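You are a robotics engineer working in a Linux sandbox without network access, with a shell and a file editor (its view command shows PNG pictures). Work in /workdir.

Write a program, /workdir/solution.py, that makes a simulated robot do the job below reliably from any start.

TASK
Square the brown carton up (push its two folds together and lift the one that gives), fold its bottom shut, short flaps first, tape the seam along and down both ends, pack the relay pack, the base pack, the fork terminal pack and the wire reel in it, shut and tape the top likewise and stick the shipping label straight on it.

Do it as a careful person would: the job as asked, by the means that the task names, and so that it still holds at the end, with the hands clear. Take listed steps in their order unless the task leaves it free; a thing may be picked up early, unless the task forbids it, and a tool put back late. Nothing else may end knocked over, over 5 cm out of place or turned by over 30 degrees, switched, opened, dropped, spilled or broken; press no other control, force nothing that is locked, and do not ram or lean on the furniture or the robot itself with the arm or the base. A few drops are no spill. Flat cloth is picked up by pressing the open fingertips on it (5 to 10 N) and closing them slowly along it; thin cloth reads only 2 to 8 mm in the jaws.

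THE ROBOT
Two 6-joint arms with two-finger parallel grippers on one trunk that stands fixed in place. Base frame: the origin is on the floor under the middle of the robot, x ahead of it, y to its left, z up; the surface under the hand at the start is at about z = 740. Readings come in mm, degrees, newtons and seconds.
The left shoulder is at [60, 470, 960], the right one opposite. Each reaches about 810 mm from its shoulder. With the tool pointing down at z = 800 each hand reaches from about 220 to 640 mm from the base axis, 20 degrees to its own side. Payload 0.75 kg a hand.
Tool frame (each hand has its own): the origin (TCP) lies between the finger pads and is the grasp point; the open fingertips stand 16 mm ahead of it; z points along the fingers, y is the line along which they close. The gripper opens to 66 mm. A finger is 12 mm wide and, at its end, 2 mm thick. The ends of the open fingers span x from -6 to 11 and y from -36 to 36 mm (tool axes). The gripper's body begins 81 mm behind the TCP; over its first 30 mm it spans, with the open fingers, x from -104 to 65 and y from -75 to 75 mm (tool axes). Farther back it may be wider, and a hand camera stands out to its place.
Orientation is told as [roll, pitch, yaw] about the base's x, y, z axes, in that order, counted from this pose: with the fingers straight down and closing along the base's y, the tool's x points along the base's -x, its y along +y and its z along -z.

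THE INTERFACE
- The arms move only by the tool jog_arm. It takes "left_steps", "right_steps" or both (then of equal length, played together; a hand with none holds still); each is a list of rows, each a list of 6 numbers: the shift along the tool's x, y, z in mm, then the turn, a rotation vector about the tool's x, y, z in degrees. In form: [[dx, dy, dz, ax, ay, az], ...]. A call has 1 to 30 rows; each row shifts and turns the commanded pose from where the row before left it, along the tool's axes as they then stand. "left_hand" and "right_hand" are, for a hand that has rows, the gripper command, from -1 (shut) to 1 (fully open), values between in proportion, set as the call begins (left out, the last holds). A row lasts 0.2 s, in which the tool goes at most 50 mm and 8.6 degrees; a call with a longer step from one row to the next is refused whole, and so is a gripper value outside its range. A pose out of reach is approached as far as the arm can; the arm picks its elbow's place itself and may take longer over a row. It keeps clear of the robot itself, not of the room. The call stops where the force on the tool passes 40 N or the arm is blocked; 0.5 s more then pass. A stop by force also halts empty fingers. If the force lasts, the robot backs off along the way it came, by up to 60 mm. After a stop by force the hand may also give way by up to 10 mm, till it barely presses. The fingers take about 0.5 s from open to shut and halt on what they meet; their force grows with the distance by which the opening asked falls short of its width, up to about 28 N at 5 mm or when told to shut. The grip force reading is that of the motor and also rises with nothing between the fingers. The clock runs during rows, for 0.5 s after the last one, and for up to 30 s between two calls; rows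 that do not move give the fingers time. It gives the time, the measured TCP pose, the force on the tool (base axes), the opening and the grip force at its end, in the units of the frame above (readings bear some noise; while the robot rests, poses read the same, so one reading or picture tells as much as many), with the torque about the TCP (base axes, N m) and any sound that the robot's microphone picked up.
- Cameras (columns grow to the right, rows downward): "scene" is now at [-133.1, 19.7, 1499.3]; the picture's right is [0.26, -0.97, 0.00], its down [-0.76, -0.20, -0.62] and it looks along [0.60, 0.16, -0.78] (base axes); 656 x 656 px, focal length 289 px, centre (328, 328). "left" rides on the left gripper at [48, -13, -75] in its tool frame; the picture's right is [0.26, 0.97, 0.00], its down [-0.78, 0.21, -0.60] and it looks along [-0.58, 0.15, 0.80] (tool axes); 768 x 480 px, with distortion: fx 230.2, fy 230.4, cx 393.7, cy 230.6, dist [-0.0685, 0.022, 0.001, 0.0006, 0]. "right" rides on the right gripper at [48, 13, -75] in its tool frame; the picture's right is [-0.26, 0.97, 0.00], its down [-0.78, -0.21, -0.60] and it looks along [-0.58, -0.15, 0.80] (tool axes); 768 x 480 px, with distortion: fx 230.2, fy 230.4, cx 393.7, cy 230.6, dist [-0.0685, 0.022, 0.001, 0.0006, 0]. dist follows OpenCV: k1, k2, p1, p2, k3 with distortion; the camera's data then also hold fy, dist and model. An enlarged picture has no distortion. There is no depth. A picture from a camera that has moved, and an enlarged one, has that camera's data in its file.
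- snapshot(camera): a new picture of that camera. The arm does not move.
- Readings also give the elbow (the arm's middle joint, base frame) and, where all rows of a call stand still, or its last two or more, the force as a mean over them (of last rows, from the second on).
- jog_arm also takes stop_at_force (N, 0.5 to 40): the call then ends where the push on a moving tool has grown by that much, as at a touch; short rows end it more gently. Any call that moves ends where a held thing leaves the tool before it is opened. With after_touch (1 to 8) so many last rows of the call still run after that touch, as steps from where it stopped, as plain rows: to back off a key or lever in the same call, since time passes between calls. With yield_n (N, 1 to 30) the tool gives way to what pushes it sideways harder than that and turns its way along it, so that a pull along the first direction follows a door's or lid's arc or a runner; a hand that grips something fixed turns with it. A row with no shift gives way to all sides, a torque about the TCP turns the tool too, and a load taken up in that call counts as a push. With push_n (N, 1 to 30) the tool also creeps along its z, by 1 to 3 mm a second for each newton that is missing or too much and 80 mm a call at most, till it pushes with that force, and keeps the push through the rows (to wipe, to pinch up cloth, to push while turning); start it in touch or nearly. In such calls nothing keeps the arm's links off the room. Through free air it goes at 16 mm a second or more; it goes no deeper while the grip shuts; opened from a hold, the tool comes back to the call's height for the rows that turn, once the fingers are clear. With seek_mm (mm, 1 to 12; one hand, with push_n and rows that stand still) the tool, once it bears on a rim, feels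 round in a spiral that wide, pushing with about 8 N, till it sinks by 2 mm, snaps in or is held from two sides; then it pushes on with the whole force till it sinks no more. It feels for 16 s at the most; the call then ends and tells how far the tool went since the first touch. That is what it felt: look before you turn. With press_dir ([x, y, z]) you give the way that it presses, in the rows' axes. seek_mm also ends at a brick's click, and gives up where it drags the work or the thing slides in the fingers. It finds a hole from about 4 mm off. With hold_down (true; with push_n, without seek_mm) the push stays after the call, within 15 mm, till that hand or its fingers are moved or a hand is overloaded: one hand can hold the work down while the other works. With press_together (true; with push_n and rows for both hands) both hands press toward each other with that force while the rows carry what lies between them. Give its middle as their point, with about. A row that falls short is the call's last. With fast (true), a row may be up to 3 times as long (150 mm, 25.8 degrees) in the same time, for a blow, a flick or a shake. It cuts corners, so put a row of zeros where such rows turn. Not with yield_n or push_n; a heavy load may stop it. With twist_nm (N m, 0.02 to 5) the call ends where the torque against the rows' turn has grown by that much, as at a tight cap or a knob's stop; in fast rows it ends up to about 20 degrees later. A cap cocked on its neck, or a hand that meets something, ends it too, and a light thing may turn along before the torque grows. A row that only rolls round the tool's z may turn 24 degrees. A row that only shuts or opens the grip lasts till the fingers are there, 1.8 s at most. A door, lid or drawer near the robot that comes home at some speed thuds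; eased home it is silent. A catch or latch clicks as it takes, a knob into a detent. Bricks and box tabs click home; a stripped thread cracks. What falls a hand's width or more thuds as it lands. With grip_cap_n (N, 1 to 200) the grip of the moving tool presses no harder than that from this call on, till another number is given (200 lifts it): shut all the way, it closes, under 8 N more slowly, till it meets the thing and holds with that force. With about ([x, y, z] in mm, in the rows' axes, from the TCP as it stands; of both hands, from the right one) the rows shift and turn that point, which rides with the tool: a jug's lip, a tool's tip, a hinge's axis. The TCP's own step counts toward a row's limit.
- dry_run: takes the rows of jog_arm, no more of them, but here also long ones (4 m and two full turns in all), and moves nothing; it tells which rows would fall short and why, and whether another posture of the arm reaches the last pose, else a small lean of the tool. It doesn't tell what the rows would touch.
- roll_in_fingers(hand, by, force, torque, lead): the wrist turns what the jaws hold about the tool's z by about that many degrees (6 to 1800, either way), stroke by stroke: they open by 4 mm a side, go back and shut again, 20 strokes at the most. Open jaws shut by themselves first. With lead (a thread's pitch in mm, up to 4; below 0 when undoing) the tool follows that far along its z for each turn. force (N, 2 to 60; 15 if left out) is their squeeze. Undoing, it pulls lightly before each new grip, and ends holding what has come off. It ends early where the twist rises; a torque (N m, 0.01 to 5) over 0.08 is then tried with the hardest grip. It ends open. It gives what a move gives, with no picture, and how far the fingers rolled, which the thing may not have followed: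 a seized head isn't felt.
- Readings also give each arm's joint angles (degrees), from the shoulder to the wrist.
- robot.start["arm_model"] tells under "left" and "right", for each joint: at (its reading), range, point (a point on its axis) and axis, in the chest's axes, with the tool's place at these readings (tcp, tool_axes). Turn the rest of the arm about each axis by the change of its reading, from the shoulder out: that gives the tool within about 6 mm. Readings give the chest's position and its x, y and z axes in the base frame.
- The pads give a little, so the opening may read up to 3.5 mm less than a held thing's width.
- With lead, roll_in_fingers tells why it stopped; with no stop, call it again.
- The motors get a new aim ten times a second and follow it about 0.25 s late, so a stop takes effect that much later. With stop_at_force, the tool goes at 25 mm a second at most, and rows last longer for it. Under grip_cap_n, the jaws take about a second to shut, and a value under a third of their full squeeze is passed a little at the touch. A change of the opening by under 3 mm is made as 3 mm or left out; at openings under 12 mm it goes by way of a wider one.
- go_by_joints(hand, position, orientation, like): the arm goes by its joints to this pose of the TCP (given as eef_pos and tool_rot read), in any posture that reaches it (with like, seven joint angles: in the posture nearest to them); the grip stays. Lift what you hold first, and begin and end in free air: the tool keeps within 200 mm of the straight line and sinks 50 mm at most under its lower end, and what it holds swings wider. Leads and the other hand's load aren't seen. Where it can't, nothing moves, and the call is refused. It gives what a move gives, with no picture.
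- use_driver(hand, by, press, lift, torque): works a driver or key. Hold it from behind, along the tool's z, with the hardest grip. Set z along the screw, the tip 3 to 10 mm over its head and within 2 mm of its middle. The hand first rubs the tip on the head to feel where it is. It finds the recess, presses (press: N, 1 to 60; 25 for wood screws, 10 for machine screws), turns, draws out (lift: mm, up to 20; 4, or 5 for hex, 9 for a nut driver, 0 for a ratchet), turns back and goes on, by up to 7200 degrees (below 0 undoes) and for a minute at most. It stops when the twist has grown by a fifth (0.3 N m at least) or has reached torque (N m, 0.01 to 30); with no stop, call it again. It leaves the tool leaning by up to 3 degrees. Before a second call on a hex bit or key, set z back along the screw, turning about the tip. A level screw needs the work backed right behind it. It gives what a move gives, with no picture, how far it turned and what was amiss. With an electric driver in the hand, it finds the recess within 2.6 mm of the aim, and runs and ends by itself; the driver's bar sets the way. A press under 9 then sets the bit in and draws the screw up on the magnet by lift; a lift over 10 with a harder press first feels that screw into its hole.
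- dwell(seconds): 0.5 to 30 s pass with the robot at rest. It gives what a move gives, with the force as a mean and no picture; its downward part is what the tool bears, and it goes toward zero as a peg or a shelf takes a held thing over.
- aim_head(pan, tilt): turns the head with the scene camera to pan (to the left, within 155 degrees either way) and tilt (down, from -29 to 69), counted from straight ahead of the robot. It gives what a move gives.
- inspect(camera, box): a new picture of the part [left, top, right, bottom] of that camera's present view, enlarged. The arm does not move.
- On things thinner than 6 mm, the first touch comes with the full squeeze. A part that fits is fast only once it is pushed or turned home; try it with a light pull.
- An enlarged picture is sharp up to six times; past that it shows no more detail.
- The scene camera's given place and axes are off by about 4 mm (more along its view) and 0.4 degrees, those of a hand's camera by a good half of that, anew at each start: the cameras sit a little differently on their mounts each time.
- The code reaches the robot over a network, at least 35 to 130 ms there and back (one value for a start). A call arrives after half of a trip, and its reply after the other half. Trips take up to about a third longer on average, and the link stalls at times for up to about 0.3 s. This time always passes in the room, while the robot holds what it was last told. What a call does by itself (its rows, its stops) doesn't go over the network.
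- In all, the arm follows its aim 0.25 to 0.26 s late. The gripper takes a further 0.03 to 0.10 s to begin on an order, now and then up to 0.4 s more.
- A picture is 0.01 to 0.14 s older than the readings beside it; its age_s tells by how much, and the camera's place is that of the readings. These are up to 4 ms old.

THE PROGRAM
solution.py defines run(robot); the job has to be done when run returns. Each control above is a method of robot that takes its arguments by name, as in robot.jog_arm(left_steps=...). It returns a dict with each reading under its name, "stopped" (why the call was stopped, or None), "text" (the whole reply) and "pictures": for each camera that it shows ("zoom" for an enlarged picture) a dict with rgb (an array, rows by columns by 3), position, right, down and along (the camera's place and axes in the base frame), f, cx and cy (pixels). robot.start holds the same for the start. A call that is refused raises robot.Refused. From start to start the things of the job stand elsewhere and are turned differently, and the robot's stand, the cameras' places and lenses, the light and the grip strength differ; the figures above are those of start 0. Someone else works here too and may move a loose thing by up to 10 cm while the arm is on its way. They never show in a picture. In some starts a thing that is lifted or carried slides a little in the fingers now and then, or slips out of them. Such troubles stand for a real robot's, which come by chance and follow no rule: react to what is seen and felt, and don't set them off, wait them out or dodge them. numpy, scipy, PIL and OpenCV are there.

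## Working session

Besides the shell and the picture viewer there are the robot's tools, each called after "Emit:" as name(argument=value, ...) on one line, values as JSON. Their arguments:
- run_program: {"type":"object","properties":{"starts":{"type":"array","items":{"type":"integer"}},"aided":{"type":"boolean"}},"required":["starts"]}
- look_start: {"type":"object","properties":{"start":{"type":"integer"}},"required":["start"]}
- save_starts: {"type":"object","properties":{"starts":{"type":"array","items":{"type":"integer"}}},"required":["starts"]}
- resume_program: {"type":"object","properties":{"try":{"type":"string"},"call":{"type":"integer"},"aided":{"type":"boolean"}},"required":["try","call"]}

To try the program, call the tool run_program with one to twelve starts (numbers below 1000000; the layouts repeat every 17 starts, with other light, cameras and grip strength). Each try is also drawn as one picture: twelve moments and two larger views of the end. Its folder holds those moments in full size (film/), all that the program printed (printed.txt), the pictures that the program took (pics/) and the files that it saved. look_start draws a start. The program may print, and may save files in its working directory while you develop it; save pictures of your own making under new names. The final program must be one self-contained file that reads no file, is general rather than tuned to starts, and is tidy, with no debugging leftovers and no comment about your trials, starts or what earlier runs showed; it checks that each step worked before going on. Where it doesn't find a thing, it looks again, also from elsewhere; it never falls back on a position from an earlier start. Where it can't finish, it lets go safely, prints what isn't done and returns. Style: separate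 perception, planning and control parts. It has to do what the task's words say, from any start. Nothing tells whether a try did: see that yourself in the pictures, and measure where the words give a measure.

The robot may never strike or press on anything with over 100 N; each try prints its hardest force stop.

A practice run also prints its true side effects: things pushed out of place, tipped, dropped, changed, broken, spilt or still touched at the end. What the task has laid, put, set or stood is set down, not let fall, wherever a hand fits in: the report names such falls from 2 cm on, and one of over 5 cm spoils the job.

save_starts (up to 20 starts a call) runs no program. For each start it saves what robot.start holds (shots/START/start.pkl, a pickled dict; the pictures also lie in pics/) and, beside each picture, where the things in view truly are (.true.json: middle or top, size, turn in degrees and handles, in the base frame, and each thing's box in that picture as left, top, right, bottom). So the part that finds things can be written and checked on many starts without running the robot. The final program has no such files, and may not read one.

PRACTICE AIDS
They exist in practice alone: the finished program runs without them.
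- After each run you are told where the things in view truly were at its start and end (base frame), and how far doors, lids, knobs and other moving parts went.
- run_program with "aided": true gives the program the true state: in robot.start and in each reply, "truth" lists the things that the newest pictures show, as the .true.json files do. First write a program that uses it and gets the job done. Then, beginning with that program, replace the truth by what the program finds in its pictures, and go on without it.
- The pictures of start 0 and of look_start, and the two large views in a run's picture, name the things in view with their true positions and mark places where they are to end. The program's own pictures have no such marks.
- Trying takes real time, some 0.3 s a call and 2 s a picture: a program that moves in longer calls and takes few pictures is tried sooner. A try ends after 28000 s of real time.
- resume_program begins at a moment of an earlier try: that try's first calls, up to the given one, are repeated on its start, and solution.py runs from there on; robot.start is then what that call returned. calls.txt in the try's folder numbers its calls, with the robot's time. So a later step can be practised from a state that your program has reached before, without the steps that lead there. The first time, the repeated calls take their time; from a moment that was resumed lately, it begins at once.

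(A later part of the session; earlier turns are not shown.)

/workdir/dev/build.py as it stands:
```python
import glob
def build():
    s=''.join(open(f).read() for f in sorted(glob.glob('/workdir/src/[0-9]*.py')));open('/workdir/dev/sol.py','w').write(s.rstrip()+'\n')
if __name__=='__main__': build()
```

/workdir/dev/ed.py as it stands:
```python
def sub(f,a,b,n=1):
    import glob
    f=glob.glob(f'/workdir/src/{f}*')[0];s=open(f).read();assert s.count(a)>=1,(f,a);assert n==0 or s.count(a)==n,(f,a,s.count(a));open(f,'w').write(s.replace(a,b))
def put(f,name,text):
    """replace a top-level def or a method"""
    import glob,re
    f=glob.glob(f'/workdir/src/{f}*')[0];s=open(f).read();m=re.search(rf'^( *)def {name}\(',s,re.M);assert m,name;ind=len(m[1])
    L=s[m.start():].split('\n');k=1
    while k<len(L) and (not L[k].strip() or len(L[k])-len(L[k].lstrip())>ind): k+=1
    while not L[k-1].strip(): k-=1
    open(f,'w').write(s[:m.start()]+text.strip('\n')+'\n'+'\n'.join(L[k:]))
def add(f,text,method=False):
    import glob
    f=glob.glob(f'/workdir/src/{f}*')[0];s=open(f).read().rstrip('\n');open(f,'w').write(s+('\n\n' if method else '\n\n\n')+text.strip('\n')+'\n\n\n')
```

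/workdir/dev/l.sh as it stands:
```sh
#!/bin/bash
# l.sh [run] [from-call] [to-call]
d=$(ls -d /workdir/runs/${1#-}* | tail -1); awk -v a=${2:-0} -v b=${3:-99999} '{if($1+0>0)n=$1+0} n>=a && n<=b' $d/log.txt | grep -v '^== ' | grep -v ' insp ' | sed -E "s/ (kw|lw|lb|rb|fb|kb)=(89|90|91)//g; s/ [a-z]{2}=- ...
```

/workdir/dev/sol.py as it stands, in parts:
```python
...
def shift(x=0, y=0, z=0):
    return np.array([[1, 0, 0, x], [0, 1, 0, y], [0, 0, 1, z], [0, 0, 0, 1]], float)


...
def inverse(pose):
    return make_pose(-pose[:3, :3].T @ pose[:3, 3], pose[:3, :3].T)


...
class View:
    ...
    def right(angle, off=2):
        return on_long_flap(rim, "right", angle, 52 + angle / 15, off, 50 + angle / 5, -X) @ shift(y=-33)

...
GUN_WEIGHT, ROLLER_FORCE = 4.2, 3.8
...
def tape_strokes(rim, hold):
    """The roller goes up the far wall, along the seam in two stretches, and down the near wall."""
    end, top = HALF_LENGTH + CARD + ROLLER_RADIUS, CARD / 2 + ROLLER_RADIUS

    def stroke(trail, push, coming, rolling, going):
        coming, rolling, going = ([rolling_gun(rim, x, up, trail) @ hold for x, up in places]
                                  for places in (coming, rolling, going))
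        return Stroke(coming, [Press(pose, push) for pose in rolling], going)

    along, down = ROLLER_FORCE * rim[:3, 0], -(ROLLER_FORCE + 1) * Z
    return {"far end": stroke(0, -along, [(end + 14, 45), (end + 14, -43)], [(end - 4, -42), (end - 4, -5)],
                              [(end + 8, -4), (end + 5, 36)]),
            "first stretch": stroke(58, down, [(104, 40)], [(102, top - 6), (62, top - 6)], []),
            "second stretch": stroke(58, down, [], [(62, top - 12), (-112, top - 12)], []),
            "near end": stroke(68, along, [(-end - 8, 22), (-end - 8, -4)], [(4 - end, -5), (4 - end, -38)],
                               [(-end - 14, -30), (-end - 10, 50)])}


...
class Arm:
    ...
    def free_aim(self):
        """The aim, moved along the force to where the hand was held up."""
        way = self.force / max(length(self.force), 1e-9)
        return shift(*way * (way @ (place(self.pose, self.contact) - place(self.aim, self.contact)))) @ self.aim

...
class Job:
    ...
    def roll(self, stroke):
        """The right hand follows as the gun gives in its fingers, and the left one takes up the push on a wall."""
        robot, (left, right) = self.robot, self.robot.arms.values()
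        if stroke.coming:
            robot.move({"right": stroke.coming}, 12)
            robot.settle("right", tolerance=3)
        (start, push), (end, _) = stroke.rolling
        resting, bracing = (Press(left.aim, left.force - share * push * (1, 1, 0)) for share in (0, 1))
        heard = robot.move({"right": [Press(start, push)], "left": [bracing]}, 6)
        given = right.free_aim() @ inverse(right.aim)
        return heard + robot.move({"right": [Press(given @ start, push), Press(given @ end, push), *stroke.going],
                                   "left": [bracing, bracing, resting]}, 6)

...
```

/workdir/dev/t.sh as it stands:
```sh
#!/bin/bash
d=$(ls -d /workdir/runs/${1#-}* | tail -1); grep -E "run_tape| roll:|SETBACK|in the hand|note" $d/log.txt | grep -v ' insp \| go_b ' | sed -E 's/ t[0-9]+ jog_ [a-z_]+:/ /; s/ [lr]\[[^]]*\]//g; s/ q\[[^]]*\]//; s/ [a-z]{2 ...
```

```bash
cd /workdir; python3 - <<'E'
import sys;sys.path.insert(0,'dev')
from ed import *
sub('46','[(-end - 8, 22), (-end - 8, -4)], [(4 - end, -5), (4 - end, -38)]','[(-end - 12, 20), (-end - 12, -16)], [(-end, -17), (-end, -42)]')
sub('46','[(-end - 14, -30), (-end - 10, 50)]','[(-end - 14, -34), (-end - 10, 50)]')
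sub('46','[(62, top - 12), (-112, top - 12)]','[(58, top - 12), (-119, top - 12)]')
sub('46','(62, top - 6)','(58, top - 6)')
sub('46','-(ROLLER_FORCE + 1) * Z','-(ROLLER_FORCE + 0.6) * Z')
sub('60','given = right.free_aim() @ inverse(right.aim)','given = shift(*np.clip((right.free_aim() - right.aim)[:3, 3], -15, 15))')
E
python3 dev/build.py; dev/l.sh 095_start102 160 194 | cut -c1-170; dev/l.sh 095_start113 280 292| cut -c1-170;  dev/l.sh 095_start103 210 222| cut -c1-170
```

```text
160 t312 jog_ bend_past_square:1922  r[ 348 -109  147] o28 C[323  -8 742] y-77 t0
161 t314 jog_ bend_past_square:1922  r[ 347 -106  147] o28 C[323  -9 742] y-77 t0 kw=92 lw=92
162 t318 jog_ bend_past_square:1923  l[303 241 195] o50 C[323  -8 742] y-77 t0 kw=92 lw=92
163 t321 jog_ bend_past_square:1924  r[332 -32 116] o27 C[327 -18 742] y-80 t0 kw=130 lw=130 stopped in row 13 (right hand): the held thing left the tool; the commanded p
164 t323 jog_ bend_past_square:1924  r[333 -17 110] o26 C[328 -10 742] y-80 t0 kw=134 lw=134
165 t342 dwel bend_past_square:1925  C[327  -8 742] y-81 t0 kw=134 lw=134
166 t348 jog_ bend_past_square:1926  r[ 371 -227  212] o26 C[325   8 742] y-81 t0
167 t350 jog_ bend_past_square:1926  r[ 373 -234  218] o26 C[325   8 742] y-81 t0
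   fit lying carton [330.6   5.8   9.   90.2] 0.70 0.99
   fit lying carton [330.6   5.8   9.   90.2] 0.70 0.99
176 t367 jog_ carry_between_hands:1938  l[311 135 112] o66 r[ 351 -122  100] o66 C[325   8 742] y-81 t0
177 t368 jog_ carry_between_hands:1939  l[310 134 111] o66 C[325   8 742] y-81 t0 stopped in row 3 (left hand): the force on the tool passed its limit at 47 N (the readin
SETBACK a hand did not get along its way
178 t369 jog_ back_off:1790  l[310 134 113] o66 C[325   8 742] y-81 t0
179 t374 jog_ back_off:1790  l[302 160 366] o66 C[325   8 742] y-81 t0
182 t380 jog_ back_off:1790  r[ 353 -121  103] o66 C[325   8 742] y-81 t0
183 t384 jog_ back_off:1790  r[ 352 -148  360] o66 C[325   8 742] y-81 t0
   fit lying carton [330.6   5.9   9.   90.2] 0.70 0.99
191 t404 jog_ carry_between_hands:1938  l[311 136 112] o66 r[ 351 -121  100] o66 C[325   8 742] y-81 t0
192 t405 jog_ carry_between_hands:1939  l[310 135 111] o66 C[325   8 742] y-81 t0 stopped in row 2 (left hand): the force on the tool passed its limit at 47 N (the readin
SETBACK a hand did not get along its way
193 t406 jog_ back_off:1790  l[309 134 113] o66 C[325   8 742] y-81 t0
194 t411 jog_ back_off:1790  l[298 162 366] o66 C[325   8 742] y-81 t0
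285 t688 jog_ carry_between_hands:1938  l[304  16  99] o66 r[ 306 -242  101] o66 C[ 303 -125  742] y-90 t0 kw=93 lw=93
286 t689 jog_ carry_between_hands:1939  l[306  15 100] o66 C[ 303 -125  742] y-90 t0 kw=93 lw=93
287 t690 jog_ carry_between_hands:1939  l[306  15 101] o66 C[ 303 -125  742] y-90 t0 kw=93 lw=93
288 t692 jog_ carry_between_hands:1940  l[302  -1 101] o66 r[ 308 -228  101] o66 C[ 303 -118  742] y-90 t0 left hand out of reach, approached as far as the arm can: row 5
289 t696 jog_ carry_between_hands:1940  l[342   0  55] o66 r[ 335 -227   56] o66 C[ 315 -120  742] y-92 t0 kw=93 lw=93 stopped in row 17 (left hand): the force on the too
SETBACK a hand did not get along its way
290 t697 jog_ back_off:1790  l[342   0  56] o66 C[ 315 -120  742] y-92 t0 kw=93 lw=93
291 t702 jog_ back_off:1790  l[337  27 346] o66 C[ 315 -120  742] y-91 t0 kw=93 lw=93
   fit lying carton [345.8  94.1  -2.4  92.6] 0.82 1.00
   fit lying carton [345.8  94.1  -2.4  92.6] 0.83 1.00
218 t486 jog_ carry_between_hands:1938  l[353 229 110] o66 r[340 -32  99] o66 C[350  90 742] y-93 t0 kw=93 lw=93
219 t487 jog_ carry_between_hands:1939  l[354 228 109] o66 r[340 -30 100] o66 C[350  90 742] y-93 t0 kw=93 lw=93
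220 t488 jog_ carry_between_hands:1939  l[353 228 110] o66 C[350  90 742] y-93 t0 kw=93 lw=93 stopped in row 3 (left hand): the force on the tool passed its limit at 42 N
SETBACK a hand did not get along its way
221 t490 jog_ back_off:1790  l[353 227 109] o66 C[350  90 742] y-93 t0 kw=93 lw=93
222 t494 jog_ back_off:1790  l[351 254 360] o66 C[350  90 742] y-93 t0 kw=93 lw=93
```

```bash
cd /workdir; cat src/48_places.py src/42_room.py; grep -E "^28[89] " runs/095_start113/log.txt; sed -n '/^# Kinem/,$p;/^SIDE/,$p' src/10_geometry.py | head -120
```

```text
# ----------------------------------------------------------------------------------------------
# Planning: where on the table each piece of work is done
# ----------------------------------------------------------------------------------------------

ORIGIN = on_table(0, 0, 0)
CARTON_CLOUD = place(ORIGIN, box_cloud(2 * (np.array([HALF_LENGTH, HALF_WIDTH, HALF_HEIGHT]) + CARD)))


def hand_poses(*paths_by_hand):
    return [(hand, pose) for paths in paths_by_hand for hand, path in paths.items() for pose in poses_along(path, 40)]


def swept(poses, below=math.inf):
    cloud = np.vstack([place(pose, hand_cloud(50)) for _, pose in poses])
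    return cloud[cloud[:, 2] < TABLE + below]


def best_place(wish, leeway, clouds, obstacles, poses=(), reserved=()):
    """The place near a wished one where work that is planned about the origin has room and is in reach.

    The work may pass through `reserved` space, but the carton is not to be left standing in it.
    """
    cloud = np.unique(np.round(np.vstack(clouds) / 6), axis=0) * 6
    pairs = [(cloud, thing) for thing in obstacles] + [(CARTON_CLOUD, thing) for thing in reserved]
    least, best = math.inf, None
    for offset in sorted(block(*leeway), key=lambda offset: length(offset * (1.5, 1, 3))):
        cost, there = length(offset * (1.5, 1, 3)), on_table(*wish + offset, -TABLE)
        if cost > least:
            break
        cost += max([0, *(-spare_reach(hand, there @ pose) for hand, pose in poses)])
        for points, thing in pairs:
            cost += max(0, 22 - clearance([there], points, [thing])) ** 2 / 4 if cost < least else 0
        if cost < least:
            least, best = cost, there @ ORIGIN
    return best


def squaring_place(bench, obstacles):
    lying = place(ORIGIN, np.vstack([lattice((-128, 128), (-262, 112), (8, 8)), lattice((-128, 128), (-113, 113), (70, 70))]))
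    overbent = place(ORIGIN @ shift(y=HALF_LENGTH) @ rx(180 - WALL_OVERBEND), lattice((-126, 126), (0, 150), (0, 0)))
    coming, _, _ = standing_up_paths(Sleeve(ORIGIN, 82), Carton(ORIGIN, False, OPEN))
    hands = swept(hand_poses(closing_in_paths(Sleeve(ORIGIN, FLAT_RISE)), coming), 100)
    return best_place((bench.near + 115, -10, 0), (range(-40, 21, 10), range(-80, 41, 10), [0]),
                      [lying, overbent, hands], obstacles)


def standing_place(bench, obstacles):
    """A place with room for the carton to be turned round."""
    turning = place(ORIGIN, drum(0, 0, math.hypot(HALF_LENGTH, HALF_WIDTH) + 4, (0, 35, 70), 36))
    return best_place((bench.near + 100, -20, -90), (range(-16, 17, 8), range(-30, 31, 10), [0]), [turning], obstacles)


def room_for_hand(pose):
    """Boxes around the half open fingers and the gripper's body."""
    return [Thing(pose @ shift(x, 0, z), size) for x, z, size in (
        (2, -48, (32, 84, 48)), (0, -127, (50, 150, 79)), (-20, -151, (170, 44, 54)), (0, -250, (70, 70, 100)))]


def sealing_place(carton, bench, obstacles, label):
    carton = carton._replace(pose=ORIGIN)
    taping = hand_poses(*({"right": part} for part in tape_run(carton.rim, GUN_HANGING, 0)))
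    folding = hand_poses(long_flap_paths(carton), {"left": holding_path(carton.rim)})
    gun = [place(pose @ inverse(GUN_HANGING), GUN_CLOUD) for _, pose in taping]
    clouds = [CARTON_CLOUD, swept(taping + folding), *gun]
    reserved = []
    if carton.is_upright:
        reserved = [box for pose in peeling_path(label)[1:3] for box in room_for_hand(pose)]
    else:
        clouds.append(swept(hand_poses(turning_over_paths(carton, carton)[0]), 100))
    return best_place((bench.near + 108, -55, -21), (range(-16, 17, 8), range(-90, 61, 10), (-5, 0, 5)),
                      clouds, obstacles, taping + folding, reserved)


def packing_place(bench, fixed, items):
    carton = Carton(ORIGIN, True, OPEN)
    reaching = hand_poses(*({"left": lowering_path(name, thing, carton)[1:]} for name, thing in items.items()))
    flaps = place(flap_room(carton).pose, box_cloud(flap_room(carton).size))
    hands = swept(hand_poses(turning_over_paths(carton, carton)[2]), 100)
    over_items = [Thing(thing.pose @ shift(z=130), (130, 150, 100)) for thing in items.values()]
    return best_place((bench.near + 108, 0, 0), (range(-16, 17, 8), range(-50, 41, 10), [0]),
                      [CARTON_CLOUD, flaps, hands], fixed + list(items.values()) + over_items, reaching)




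# ----------------------------------------------------------------------------------------------
# Planning: room on the table
# ----------------------------------------------------------------------------------------------

def fixtures(bench, label, gun):
    """Boxes around what has to stay where it is."""
    gun = gun @ shift(z=-GUN_HEIGHT)
    return [Thing(label @ shift(26), (118, 120, FEEDER_HEIGHT)), Thing(label, (LABEL_LENGTH, LABEL_WIDTH, FEEDER_HEIGHT)),
            Thing(gun @ shift(34, 10), (96, 104, 58)), Thing(gun @ shift(0, -33), (308, 58, 54)),
            Thing(on_table(bench.far + 50, 0, 0), (100, 900, 320)), Thing(on_table(22, 0, 0, 45), (300, 1200, 48))]


def gaps(points, things):
    """The distance from each point to the nearest thing, below 0 inside one."""
    nearest = np.full(np.shape(points)[:-1], 1000.0)
    for pose, size in things:
        beyond = np.abs(place(inverse(pose), points) - size[2] / 2 * Z) - np.divide(size, 2)
        nearest = np.minimum(nearest, np.linalg.norm(np.maximum(beyond, 0), axis=-1) + np.minimum(beyond.max(-1), 0))
    return nearest


def lattice(*spans, spacing=22):
    return block(*(np.linspace(low, high, math.ceil(abs(high - low) / spacing) + 1) for low, high in spans))


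def box_cloud(size):
    return lattice((-size[0] / 2, size[0] / 2), (-size[1] / 2, size[1] / 2), (0, size[2]))


@functools.cache
def hand_cloud(opening):
    fingers = [block((-6 - 0.18 * back, 11 + 0.14 * back), (-1, 1), (-back,)) * (1, opening / 2 + 3 + 0.4 * back, 1)
               for back in range(0, 97, 16)]
    return np.vstack([*fingers, lattice((-25, 25), (-75, 75), (-97, -97), spacing=50), HAND_BODY[4:],
                      block((-78, -52, 45), (-22, 22), (-103,))])


def poses_along(path, spacing=25):
    path = list(map(pose_of, path))
    return path[:1] + [blend(start, end, share) for start, end in itertools.pairwise(path)
                       for share in np.linspace(0, 1, rows_needed(start, end, spacing, 15) + 1)[1:]]


def clearance(poses, cloud, things):
    return gaps(np.array([place(pose, cloud) for pose in poses]), things).min()


def item_hold(thing, spin, lean, tilt=0):
    """A hand's pose on an item, in the item's frame: leaned about the line of closing, and tilted across it."""
    height = max(thing.size[2] - 4, 24 + 33 * sin(abs(tilt)) / 2)
    return shift(z=height) @ rz(spin) @ rx(tilt) @ ry(180 + lean) @ TIPS_FROM_TCP


def way_in(pose):
    return [shift(z=15) @ pose @ shift(z=-45), pose @ shift(z=-30), pose]


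def item_grasps(hand, thing, obstacles, leans=(0, -15, 15, -30, 30, -45, 45), tilts=(0, -10, 10, -20, 20)):
    """The ways for a hand to take an item, as (cost, spin, lean, tilt), the best first."""
    spins = range(0, 360, 30 if thing.size[0] == thing.size[1] else 180)
    options = []
    for spin, lean, tilt in itertools.product(spins, leans, tilts):
        pose = thing.pose @ item_hold(thing, spin, lean, tilt)
        if spare_reach(hand, shift(z=10) @ pose) > 0 and max(map(joint_margin, postures(hand, pose))) > 12:
            room = min(clearance(way_in(pose), hand_cloud(66), obstacles), lowest_point(pose) - TABLE + 6)
            options.append((abs(lean) / 15 + abs(tilt) / 5 + max(0, 7 - room), spin, lean, tilt))
    return sorted(option for option in options if option[0] < 14)


def aside_merit(x, inner_edge):
    return np.minimum(inner_edge, 290) - 0.04 * x - 2 * np.maximum(0, x - 590)


def places_aside(thing, bench, obstacles):
    """Free places for an item, with room for the fingers, as (merit, pose), the farthest out of the way first."""
    cloud = np.vstack([box_cloud(thing.size), block((-12, 12), (-44, 44), (25,))])
    grid = block(np.arange(bench.near + 36, 600, 6), np.arange(bench.left - 38, -60, -4), (0,))
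    options = []
    for yaw in (0, 90):
        half = np.abs(place(rz(yaw), np.divide(thing.size, 2)))
        spots = grid[(grid[:, 0] - half[0] > bench.near + 14) & (grid[:, 1] + half[1] < bench.left - 12)]
        spots = spots[gaps(spots[:, None] + place(on_table(0, 0, yaw), cloud), obstacles).min(1) > 12]
        options += [(aside_merit(x, y - half[1]) - yaw / 9 - y / 100, x, y, yaw) for x, y, _ in spots]
    return [(merit, on_table(*spot)) for merit, *spot in sorted(options, reverse=True)]


def carrying_way(thing, goal, obstacles):
    """The lowest way for an item to another place that clears what stands between."""
    for height in (18, 58, 95):
        way = [shift(z=height) @ thing.pose, shift(z=height) @ goal]
        if clearance(poses_along(way), box_cloud(np.add(thing.size, (0, 30, 0))), obstacles) > 12:
            break
    return way + [shift(z=8) @ goal, goal]


def plan_setting_aside(thing, bench, others, fixed):
    """The hand, grasp and way that get an item further out of the carton's way, or None if it is well placed."""
    obstacles = others + fixed
    finger_room = [Thing(other.pose, (20, 76, 30)) for other in others]
    needed = aside_merit(thing.pose[0, 3], place(thing.pose, box_cloud(thing.size))[:, 1].min()) + 16
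    places = [(merit, goal @ rz(turn)) for merit, goal in places_aside(thing, bench, obstacles + finger_room)
              if merit > needed for turn in (0, 180)]
    if not places:
        return None
    grasps = sorted((cost + 2.5 * (hand == "right"), hand, *angles)
                    for hand in SIDE for cost, *angles in item_grasps(hand, thing, obstacles)[:6])
    plans = []
    for cost, hand, spin, lean, tilt in grasps:
        grasp, hold = thing.pose @ item_hold(thing, spin, lean, tilt), item_hold(thing, spin // 180 * 180, lean)
        held = Thing(thing.pose @ rz(spin % 180), thing.size)
        goals = (option for option in places if hand == grasps[0][1] and spare_reach(hand, option[1] @ hold) > 12)
        for merit, goal in itertools.islice(goals, 4):
            path = [pose @ hold for pose in carrying_way(held, goal, obstacles)]
            if path_margin(hand, best_posture(hand, [grasp, *path]), [grasp, *path]) > 10:
                tight = max(0, 10 - clearance(poses_along(path), hand_cloud(66), fixed))
                turn = length(step_between(grasp, path[-1])[3:])
                plans.append((merit - 5 * cost - tight - turn / 60, hand, grasp, path))
    if not plans and needed < 160:
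        raise Setback("no hand can take an item out of the way")
    return max(plans, key=lambda plan: plan[0])[1:] if plans else None


def dragging_way(start, goal, obstacles):
    """The flat carton's way to its place, by the detour that keeps it clearest of other things."""
    cloud = lattice((-127, 127), (-261, 111), (8, 8))
    first, last = (np.r_[pose[:2, 3], yaw_of(pose)] for pose in (start, goal))
    ways = [[start, on_table(*(first + (last - first) * shares)), goal]
            for shares in itertools.product((0.5, 1, 0), (0.5, 0.2, 0.8), (0.5, 1, 0))]
    return max(ways, key=lambda way: sum(min(0, clearance([pose], cloud, obstacles) - 15) for pose in poses_along(way)))


288 t692 jog_ carry_between_hands:1940  l[302  -1 101] o66 r[ 308 -228  101] o66 C[ 303 -118  742] y-90 t0 kw=90 lw=90 rb=-1 left hand out of reach, approached as far as the arm can: row 5 (row 5: the arm would meet the robot's body; short by 5.0 mm and 1.0 degrees)
289 t696 jog_ carry_between_hands:1940  l[342   0  55] o66 r[ 335 -227   56] o66 C[ 315 -120  742] y-92 t0 ft=1 kw=93 lw=93 rb=-1 stopped in row 17 (left hand): the force on the tool passed its limit at 52 N (the readings are from after the stop); the commanded pose is now the measured one
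SIDE = {"left": 1, "right": -1}
SHOULDER = {hand: np.array([60.0, 470 * side, 960]) for hand, side in SIDE.items()}
JOINT_SIGN = {"left": np.array([-1, 1, 1, -1, 1, -1]), "right": np.ones(6)}
JOINT_LOW = np.array([-175, -104, 2, -175, -105, -175])
JOINT_HIGH = np.array([175, 70, 178, 175, 126, 175])
ELBOW_OFFSET, UPPER_ARM, FOREARM, HAND_LENGTH = 59.55, 300, 300, 215.8
TIPS_FROM_TCP = shift(z=16)
REACH = 588
LINK_WEIGHT = 7.8


def other_hand(hand):
    return "right" if hand == "left" else "left"


def joint_frames(hand, joints):
    q = joints * JOINT_SIGN[hand]
    links = [shift(*SHOULDER[hand]) @ rz(q[0]), ry(q[1]), shift(ELBOW_OFFSET, 0, UPPER_ARM) @ ry(q[2]),
             shift(z=FOREARM) @ rz(q[3]), ry(q[4]), shift(z=HAND_LENGTH) @ rz(q[5])]
    return list(itertools.accumulate(links, np.matmul))


def hand_pose(hand, joints):
    return joint_frames(hand, joints)[-1]


def joint_axes(hand, frames):
    return np.array([frame[:3, axis] for frame, axis in zip(frames, (2, 1, 1, 2, 1, 2))]) * JOINT_SIGN[hand][:, None]


def lever_arms(hand, joints, point):
    """For each joint, the motion of a point of the hand in m per radian."""
    frames = joint_frames(hand, joints)
    point = place(frames[-1], point)
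    return np.cross(joint_axes(hand, frames), [point - frame[:3, 3] for frame in frames]) / 1000


def weight_torques(hand, joints):
    """The torque in N m that the arm's own weight puts on each joint."""
    frames = joint_frames(hand, joints)
    centres = np.array([place(frames[link], (0, 0, along)) for link, along in ((1, 210), (2, 180), (5, -126))])
    levers = [(centres[first:] - frame[:3, 3]).sum(0) for frame, first in zip(frames, (0, 0, 1, 2, 2, 2))]
    return -LINK_WEIGHT * np.cross(joint_axes(hand, frames), levers)[:, 2] / 1000


def wrist_from_shoulder(hand, pose):
    return pose[:3, 3] - HAND_LENGTH * pose[:3, 2] - SHOULDER[hand]


def spare_reach(hand, pose):
    return REACH - length(wrist_from_shoulder(hand, pose))


def within_reach(hand, pose):
    """The pose, leaned about its fingertips toward the shoulder as far as is needed to reach it."""
    if spare_reach(hand, pose) >= 0:
        return pose
    tips = pose[:3, 3] - SHOULDER[hand]
    allowed = (tips @ tips + HAND_LENGTH ** 2 - REACH ** 2) / (2 * HAND_LENGTH * length(tips))
    if allowed > 1:
        raise Setback(f"a place is beyond the reach of the {hand} hand")
    local = pose[:3, :3].T @ unit(tips)
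    lean = math.degrees(math.acos(local[2]) - math.acos(allowed))
    return pose @ from_step(np.r_[0, 0, 0, unit(np.cross(Z, local)) * lean])


def postures(hand, pose):
    """The two sets of joint angles that reach a pose, with the wrist bent either way."""
    pose = within_reach(hand, pose)
    wrist = wrist_from_shoulder(hand, pose)
    upper, kink = math.hypot(ELBOW_OFFSET, UPPER_ARM), bearing(ELBOW_OFFSET, UPPER_ARM)
    bend = math.degrees(math.acos((wrist @ wrist - upper ** 2 - FOREARM ** 2) / (2 * upper * FOREARM)))
    waist = bearing(wrist[1], wrist[0])
    shoulder = (bearing(length(wrist[:2]), wrist[2]) - kink
                - bearing(FOREARM * sin(bend), upper + FOREARM * cos(bend)))
    rest = (rz(waist) @ ry(shoulder + bend + kink)).T @ pose
    pitch = math.degrees(math.acos(min(1, max(-1, rest[2, 2]))))
    return [JOINT_SIGN[hand] * (waist, shoulder, bend + kink, bearing(s * rest[1, 2], s * rest[0, 2]),
                                s * pitch, bearing(s * rest[2, 1], -s * rest[2, 0])) for s in (1, -1)]


def nearest_posture(hand, pose, joints):
    changes = [wrap(posture - joints) for posture in postures(hand, pose)]
    return joints + min(changes, key=length)


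def joint_margin(joints):
    """How far the joints are from their ends; a degree of the shoulder counts threefold, as it moves the hand most."""
    return np.min(np.minimum(joints - JOINT_LOW, JOINT_HIGH - joints) * (1, 3, 1, 1, 1, 1))


class Setback(Exception):
    """A step did not go as planned."""
```

```bash
cd /workdir; for s in 102 103 104 105 113 118; do echo == $s; grep -E "checkpoint|fit lying|SETB|lift_fold|bend_past" runs/095_start$s/log.txt | awk '/checkpoint/{if($4>4)exit; if($3!=p)printf "\n[%s:%s] ",$4,$3; p=$3; f=0;next} /fit lying/{if(!f++||1){gsub(/ +/," ");sub(/ fit lying carton /,"");printf "%s | ",$0};next} /SETB/{printf "%s",$0}' | cut -c1-200 | grep "^\[[234]"; done
```

```text
== 102
[364.7 -78.9 22.3 1.4] 0.81 1.00 | [367. -88.2 21.9 2.2] 0.83 1.00 | 
[2:121] [367.1 -88.3 21.9 2.2] 0.82 1.00 | 
[2:126] [326.4 -15.5 14.6 1.8] 0.68 1.00 | 
[2:131] [326.2 -13.5 13.4 1.6] 0.67 1.00 | 
[2:136] [326.2 -12.6 12.6 1.7] 0.67 1.00 | 
[2:141] [327.1 -12.5 11.8 1.5] 0.68 1.00 | 
[3:142] [327.3 -12.5 11.8 1.5] 0.67 1.00 | [326.4 -10.2 11.6 33.6] 0.76 1.00 | 
[3:167] [330.6 5.8 9. 90.2] 0.70 0.99 | 
[4:168] [330.6 5.8 9. 90.2] 0.70 0.99 | SETBACK a hand did not get along its way
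[4:185] [330.6 5.9 9. 90.2] 0.70 0.99 | SETBACK a hand did not get along its way
[4:200] [330.6 5.8 9. 90.2] 0.70 0.99 | SETBACK a hand did not get along its way
[4:215] [330.6 5.8 9. 90.2] 0.70 0.99 | SETBACK a hand did not get along its way
== 103
[2:140] [ 411.9 -164.4 12. 1.9] 0.93 1.00 | 
[2:146] [344. -22.2 -0.6 1.6] 0.67 1.00 | 
[2:151] [330.1 -8.7 -1.2 1.6] 0.65 1.00 | 
[3:152] [330. -8.7 -1.2 1.6] 0.65 1.00 | [329.1 -7. -1.5 34.2] 0.72 1.00 | 
[3:179] [198.6 18.9 -38.1 98.3] 0.10 0.13 | [338.9 81.8 -2.6 41.6] 0.70 1.00 | [339.3 87.9 -2.2 42.3] 0.64 1.00 | 
[3:209] [345.8 94.1 -2.4 92.6] 0.82 1.00 | 
[4:210] [345.8 94.1 -2.4 92.6] 0.83 1.00 | SETBACK a hand did not get along its way
[4:228] [345.8 94. -2.4 92.7] 0.83 1.00 | SETBACK a hand did not get along its way
[4:243] [345.8 94. -2.4 92.7] 0.82 1.00 | SETBACK a hand did not get along its way
== 104
[2:159] [ 454.2 -231.7 -0.3 1.9] 1.00 1.00 | 
[2:165] [399.6 -40.1 -13.3 1.9] 0.68 0.86 | 
[2:170] [395.9 -29.7 -8.1 1. ] 0.67 0.89 | 
[2:175] [387. -31. -4.6 1.2] 0.66 0.91 | 
[3:176] [386.8 -31. -4.6 1.2] 0.65 0.92 | [382.1 -30.2 -4.9 34.6] 0.69 0.87 | 
[3:203] [388. -17.4 -4.9 92.4] 0.72 0.87 | 
[4:204] [388. -17.4 -4.9 92.4] 0.72 0.86 | 
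== 105
[2:140] [ 378.4 -163.4 12.1 2.2] 0.81 0.97 | 
[2:146] [375.9 -3.6 0.1 2. ] 0.74 0.92 | 
[3:147] [375.9 -3.6 0.1 2. ] 0.74 0.91 | [373.5 -1.4 -1. 34.2] 0.85 0.95 | 
[3:176] [379. 13.9 -0.8 91.9] 0.75 0.94 | 
[4:177] [379. 13.7 -0.8 92. ] 0.75 0.94 | 
== 113
[2:138] [ 386.4 -159.8 2.1 1.9] 1.00 1.00 | 
[2:144] [339. -79.7 -8.2 1.6] 0.63 0.98 | 
[2:149] [331.1 -73.4 -8.5 1.6] 0.61 0.97 | 
[2:154] [330.2 -73. -8.4 1.7] 0.60 0.97 | 
[3:155] [330.2 -73.1 -8.4 1.7] 0.61 0.98 | [247.1 -84.3 -6.2 42. ] 0.42 0.79 | 
[3:180] [205.3 -85.3 -4. 82.2] 0.35 0.68 | [321.2 -92. -6.1 1.8] 0.65 1.00 | [ 233.3 -105.9 -3.6 46.6] 0.42 0.80 | 
[3:210] [ 198.4 -110.2 -1.3 85.3] 0.33 0.63 | [ 313.2 -111.2 -3.4 1.8] 0.64 1.00 | [ 213.9 -136.8 1.7 54.7] 0.40 0.82 | 
[3:241] [ 196.7 -177.3 2. 77.1] 0.35 0.72 | [ 300.2 -134.5 2. 1.7] 0.64 1.00 | [ 299.4 -133.6 0.4 37.1] 0.61 1.00 | 
[3:276] [ 306.1 -112.9 0.6 89.6] 0.68 0.93 | 
[4:277] [ 306.1 -112.9 0.6 89.6] 0.68 0.93 | SETBACK a hand did not get along its way
[4:297] [ 319.3 -104.8 -0.7 88.3] 0.66 0.89 | 
== 118
[2:141] [ 351.4 -178.1 -2.7 1.9] 0.78 1.00 | 
[2:147] [337.5 -16. -12.1 2.2] 0.56 1.00 | 
[2:152] [332.9 -12.2 -10.5 2.1] 0.58 1.00 | 
[2:157] [331.3 -8.4 -9. 2. ] 0.58 1.00 | 
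[3:158] [331.7 -8.5 -9. 1.9] 0.59 1.00 | [266.5 -20.2 -6.7 31.7] 0.47 0.84 | 
[3:184] [207.6 -32.8 -5.5 85.5] 0.34 0.63 | [325. -26.2 -7.3 2. ] 0.62 1.00 | [250.2 -43.8 -4.7 37.1] 0.43 0.84 | 
[3:215] [203.1 -43.9 -3.4 82.5] 0.35 0.67 | [317.7 -48.8 -5.2 1.8] 0.66 1.00 | [247. -54.9 -4.3 39.2] 0.43 0.84 | 
[3:246] [202.5 -56.1 -2.8 83.6] 0.34 0.66 | [317.5 -59.8 -4.6 1.8] 0.66 1.00 | [243.8 -64.4 -3.7 40.8] 0.44 0.81 | 
[3:275] [202.1 -66.7 -1.9 82. ] 0.35 0.68 | [316.7 -69. -4. 1.8] 0.66 1.00 | [318.5 -69.5 -3.5 32.8] 0.69 1.00 | 
[3:304] [325.4 -52.5 -2.3 90.3] 0.68 1.00 | 
[4:305] [325.3 -52.8 -2.3 90.4] 0.67 0.99 | 
```

```bash
cd /workdir; dev/l.sh 095_start118 158 184 | grep -v go_b | cut -c1-150; dev/l.sh 095_start118 275 294 | grep -v go_b | cut -c1-150; grep " insp " runs/095_start118/log.txt | awk '$1>158&&$1<186||$1>275&&$1<300{printf "%s %s; ",$1,$4}'; dev/l.sh 095_start103 168 180 | grep -v go_b | cut -c1-150
```

```text
   fit lying carton [331.3  -8.4  -9.    2. ] 0.58 1.00
   fit lying carton [331.7  -8.5  -9.    1.9] 0.59 1.00
162 t299 jog_ lift_fold:1899  l[354 125  38] o50 r[ 286 -290   37] o50 C[332 -10 742] y-99 t0
163 t300 jog_ lift_fold:1900  r[ 288 -292   34] o50 C[332 -10 742] y-99 t0
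164 t302 jog_ lift_fold:1900  r[ 288 -291   35] o50 C[332 -10 742] y-99 t0
165 t306 jog_ lift_fold:1901  l[348 107   1] o50 r[ 291 -269    0] o50 C[333  -7 742] y-99 t0
166 t309 jog_ lift_fold:1903  l[350 106   1] o50 r[ 291 -265   27] o50 C[334  -7 743] y-100 t0 kb=4 kw=11 lw=11
168 t316 jog_ lift_fold:1909  l[339  99   6] o50 r[ 300 -176  133] o50 C[326 -28 742] y-97 t0
169 t319 jog_ lift_fold:1909  l[342 102   6] o50 r[ 306 -149  143] o50 C[326 -28 742] y-97 t0
170 t332 dwel lift_fold:1910  C[326 -28 742] y-97 t0
171 t335 jog_ lift_fold:1911  l[349 107   5] o50 r[ 286 -285  143] o50 C[326 -28 742] y-97 t0
   fit lying carton [266.5 -20.2  -6.7  31.7] 0.47 0.84
173 t338 jog_ bend_past_square:1919  r[ 287 -283  170] o50 C[326 -28 742] y-97 t0
177 t346 jog_ bend_past_square:1921  r[ 232 -289  101] o26 C[326 -28 742] y-97 t0
178 t353 jog_ bend_past_square:1922  r[ 251 -121  137] o26 C[326 -28 742] y-97 t0
179 t354 jog_ bend_past_square:1922  r[ 250 -119  137] o26 C[326 -28 742] y-97 t0
180 t358 jog_ bend_past_square:1923  l[351 247 197] o50 C[326 -28 742] y-97 t0
181 t363 jog_ bend_past_square:1924  r[266 -29  97] o26 C[326 -28 742] y-97 t0
182 t381 dwel bend_past_square:1925  C[326 -28 742] y-97 t0
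183 t388 jog_ bend_past_square:1926  r[ 241 -240  204] o26 C[326 -28 742] y-97 t0
184 t390 jog_ bend_past_square:1926  r[ 240 -248  211] o26 C[326 -28 742] y-97 t0
275 t699 jog_ bend_past_square:1926  r[ 227 -294  209] o26 C[317 -70 742] y-94 t0
   fit lying carton [202.1 -66.7  -1.9  82. ] 0.35 0.68
   fit lying carton [316.7 -69.   -4.    1.8] 0.66 1.00
283 t711 jog_ lift_fold:1899  l[326  66  38] o50 r[ 297 -353   36] o50 C[317 -70 742] y-94 t0
284 t715 jog_ lift_fold:1901  l[323  47   1] o50 r[ 298 -332   -2] o50 C[317 -68 742] y-94 t0
285 t718 jog_ lift_fold:1903  l[324  46   1] o50 r[ 300 -328   29] o50 C[320 -68 742] y-94 t0 kw=14 lw=14
287 t725 jog_ lift_fold:1909  l[324  47   6] o50 r[ 305 -244  132] o50 C[318 -67 745] y-94 t2 kw=68 lw=68
288 t728 jog_ lift_fold:1909  l[324  47   6] o50 r[ 306 -215  142] o50 C[318 -67 745] y-94 t2 kw=80 lw=80
289 t741 dwel lift_fold:1910  C[319 -67 745] y-94 t2 kw=80 lw=80
290 t745 jog_ lift_fold:1911  l[323  47   6] o50 r[ 299 -346  142] o50 C[319 -71 742] y-94 t0 kw=33 lw=33
   fit lying carton [318.5 -69.5  -3.5  32.8] 0.69 1.00
292 t747 jog_ bend_past_square:1919  r[ 298 -348  170] o50 C[319 -71 742] y-94 t0 kw=33 lw=33
159 square_up:1884; 167 lift_fold:1904; 172 square_up:1888; 185 square_up:1884; 276 square_up:1884; 277 square_up:1884; 278 square_up:1884; 286 lift_fold:1904; 291 square_up:1888; 171 t328 jog_ bend_past_square:1921  r[ 322 -275  108] o26 C[333 -11 742] y-92 t0 kw=33 lw=33
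172 t335 jog_ bend_past_square:1922  r[ 325 -106  144] o28 C[335 -11 742] y-91 t0
173 t336 jog_ bend_past_square:1922  r[ 325 -104  144] o28 C[335 -11 742] y-91 t0 kw=92 lw=92
174 t337 jog_ bend_past_square:1923  l[329 109   6] o50 C[335 -11 742] y-91 t0 kw=92 lw=92 stopped in row 1 (right hand): the held thing left the tool
175 t342 jog_ bend_past_square:1923  l[330 246 201] o50 C[335  -9 742] y-91 t0 kw=92 lw=92
176 t346 jog_ bend_past_square:1924  r[331 -13 105] o25 C[343  78 742] y-93 t0 kw=41 lw=41
177 t364 dwel bend_past_square:1925  C[343  78 742] y-93 t0 kw=41 lw=41
178 t371 jog_ bend_past_square:1926  r[ 325 -227  212] o25 C[343  78 742] y-93 t0 kw=41 lw=41
179 t372 jog_ bend_past_square:1926  r[ 324 -235  217] o25 C[343  78 742] y-93 t0 kw=41 lw=41
   fit lying carton [198.6  18.9 -38.1  98.3] 0.10 0.13
```

```bash
cd /workdir
grep -h -B1 "out of reach" runs/*/log.txt | sed -E 's/ [lr]\[[^]]*\] o[0-9]+//g; s/ C\[.*t[0-9]+ / /; s/ [a-z]{2}=-?[0-9]+//g' | cut -c1-260 | head -20; grep -rh "out of reach" runs/*/printed.txt | cut -c1-260 | sed -E 's/.*(.{11}out of reach)/\1/' | sort | uniq | head; sed -n '288,290p' runs/095_start113/calls.txt | cut -c1-300
```

```text
425 t992 dwel fold_short_flaps:1697 
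426 t993 jog_ fold_short_flaps:1698  left hand out of reach, approached as far as the arm can: row 1 (row 1: the arm can't take that pose from this posture; short by 0.0 mm and 3.0 degrees)
--
287 t690 jog_ carry_between_hands:1939 
288 t692 jog_ carry_between_hands:1940  left hand out of reach, approached as far as the arm can: row 5 (row 5: the arm would meet the robot's body; short by 5.0 mm and 1.0 degrees)
"left hand out of reach, approached as far as the arm can: row 1 (row 1: the arm can't take that pose from this posture; short by 0.0 mm and 3.0 degrees)"]
'left hand out of reach, approached as far as the arm can: row 1 (row 1: joint 4 at its end (1 is at the shoulder); short by 5.0 mm and 4.0 degrees)']
'left hand out of reach, approached as far as the arm can: row 27 (row 27: joint 6 at its end (1 is at the shoulder); short by 8.0 mm and 1.0 degrees)']
'left hand out of reach, approached as far as the arm can: row 9 (row 9: joint 4 at its end (1 is at the shoulder); short by 3.0 mm and 5.0 degrees)']
right hand out of reach, approached as far as the arm can: row 11 (row 11: the arm is stretched; short by 13.0 mm and 1.0 degrees)']
right hand out of reach, approached as far as the arm can: row 12 (row 12: the arm would meet the robot's body; short by 11.0 mm and 1.0 degrees)"]
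right hand out of reach, approached as far as the arm can: row 3 (row 3: joint 6 at its end (1 is at the shoulder); short by 9.0 mm and 2.0 degrees)']
right hand out of reach, approached as far as the arm can: row 4 (row 4: joint 2 at its end (1 is at the shoulder); short by 4.0 mm and 1.0 degrees)']
right hand out of reach, approached as far as the arm can: row 7 (row 7: joint 2 at its end (1 is at the shoulder); short by 5.0 mm and 1.0 degrees)']
288 691.7 s jog_arm
289 695.7 s jog_arm
290 697.0 s jog_arm
```

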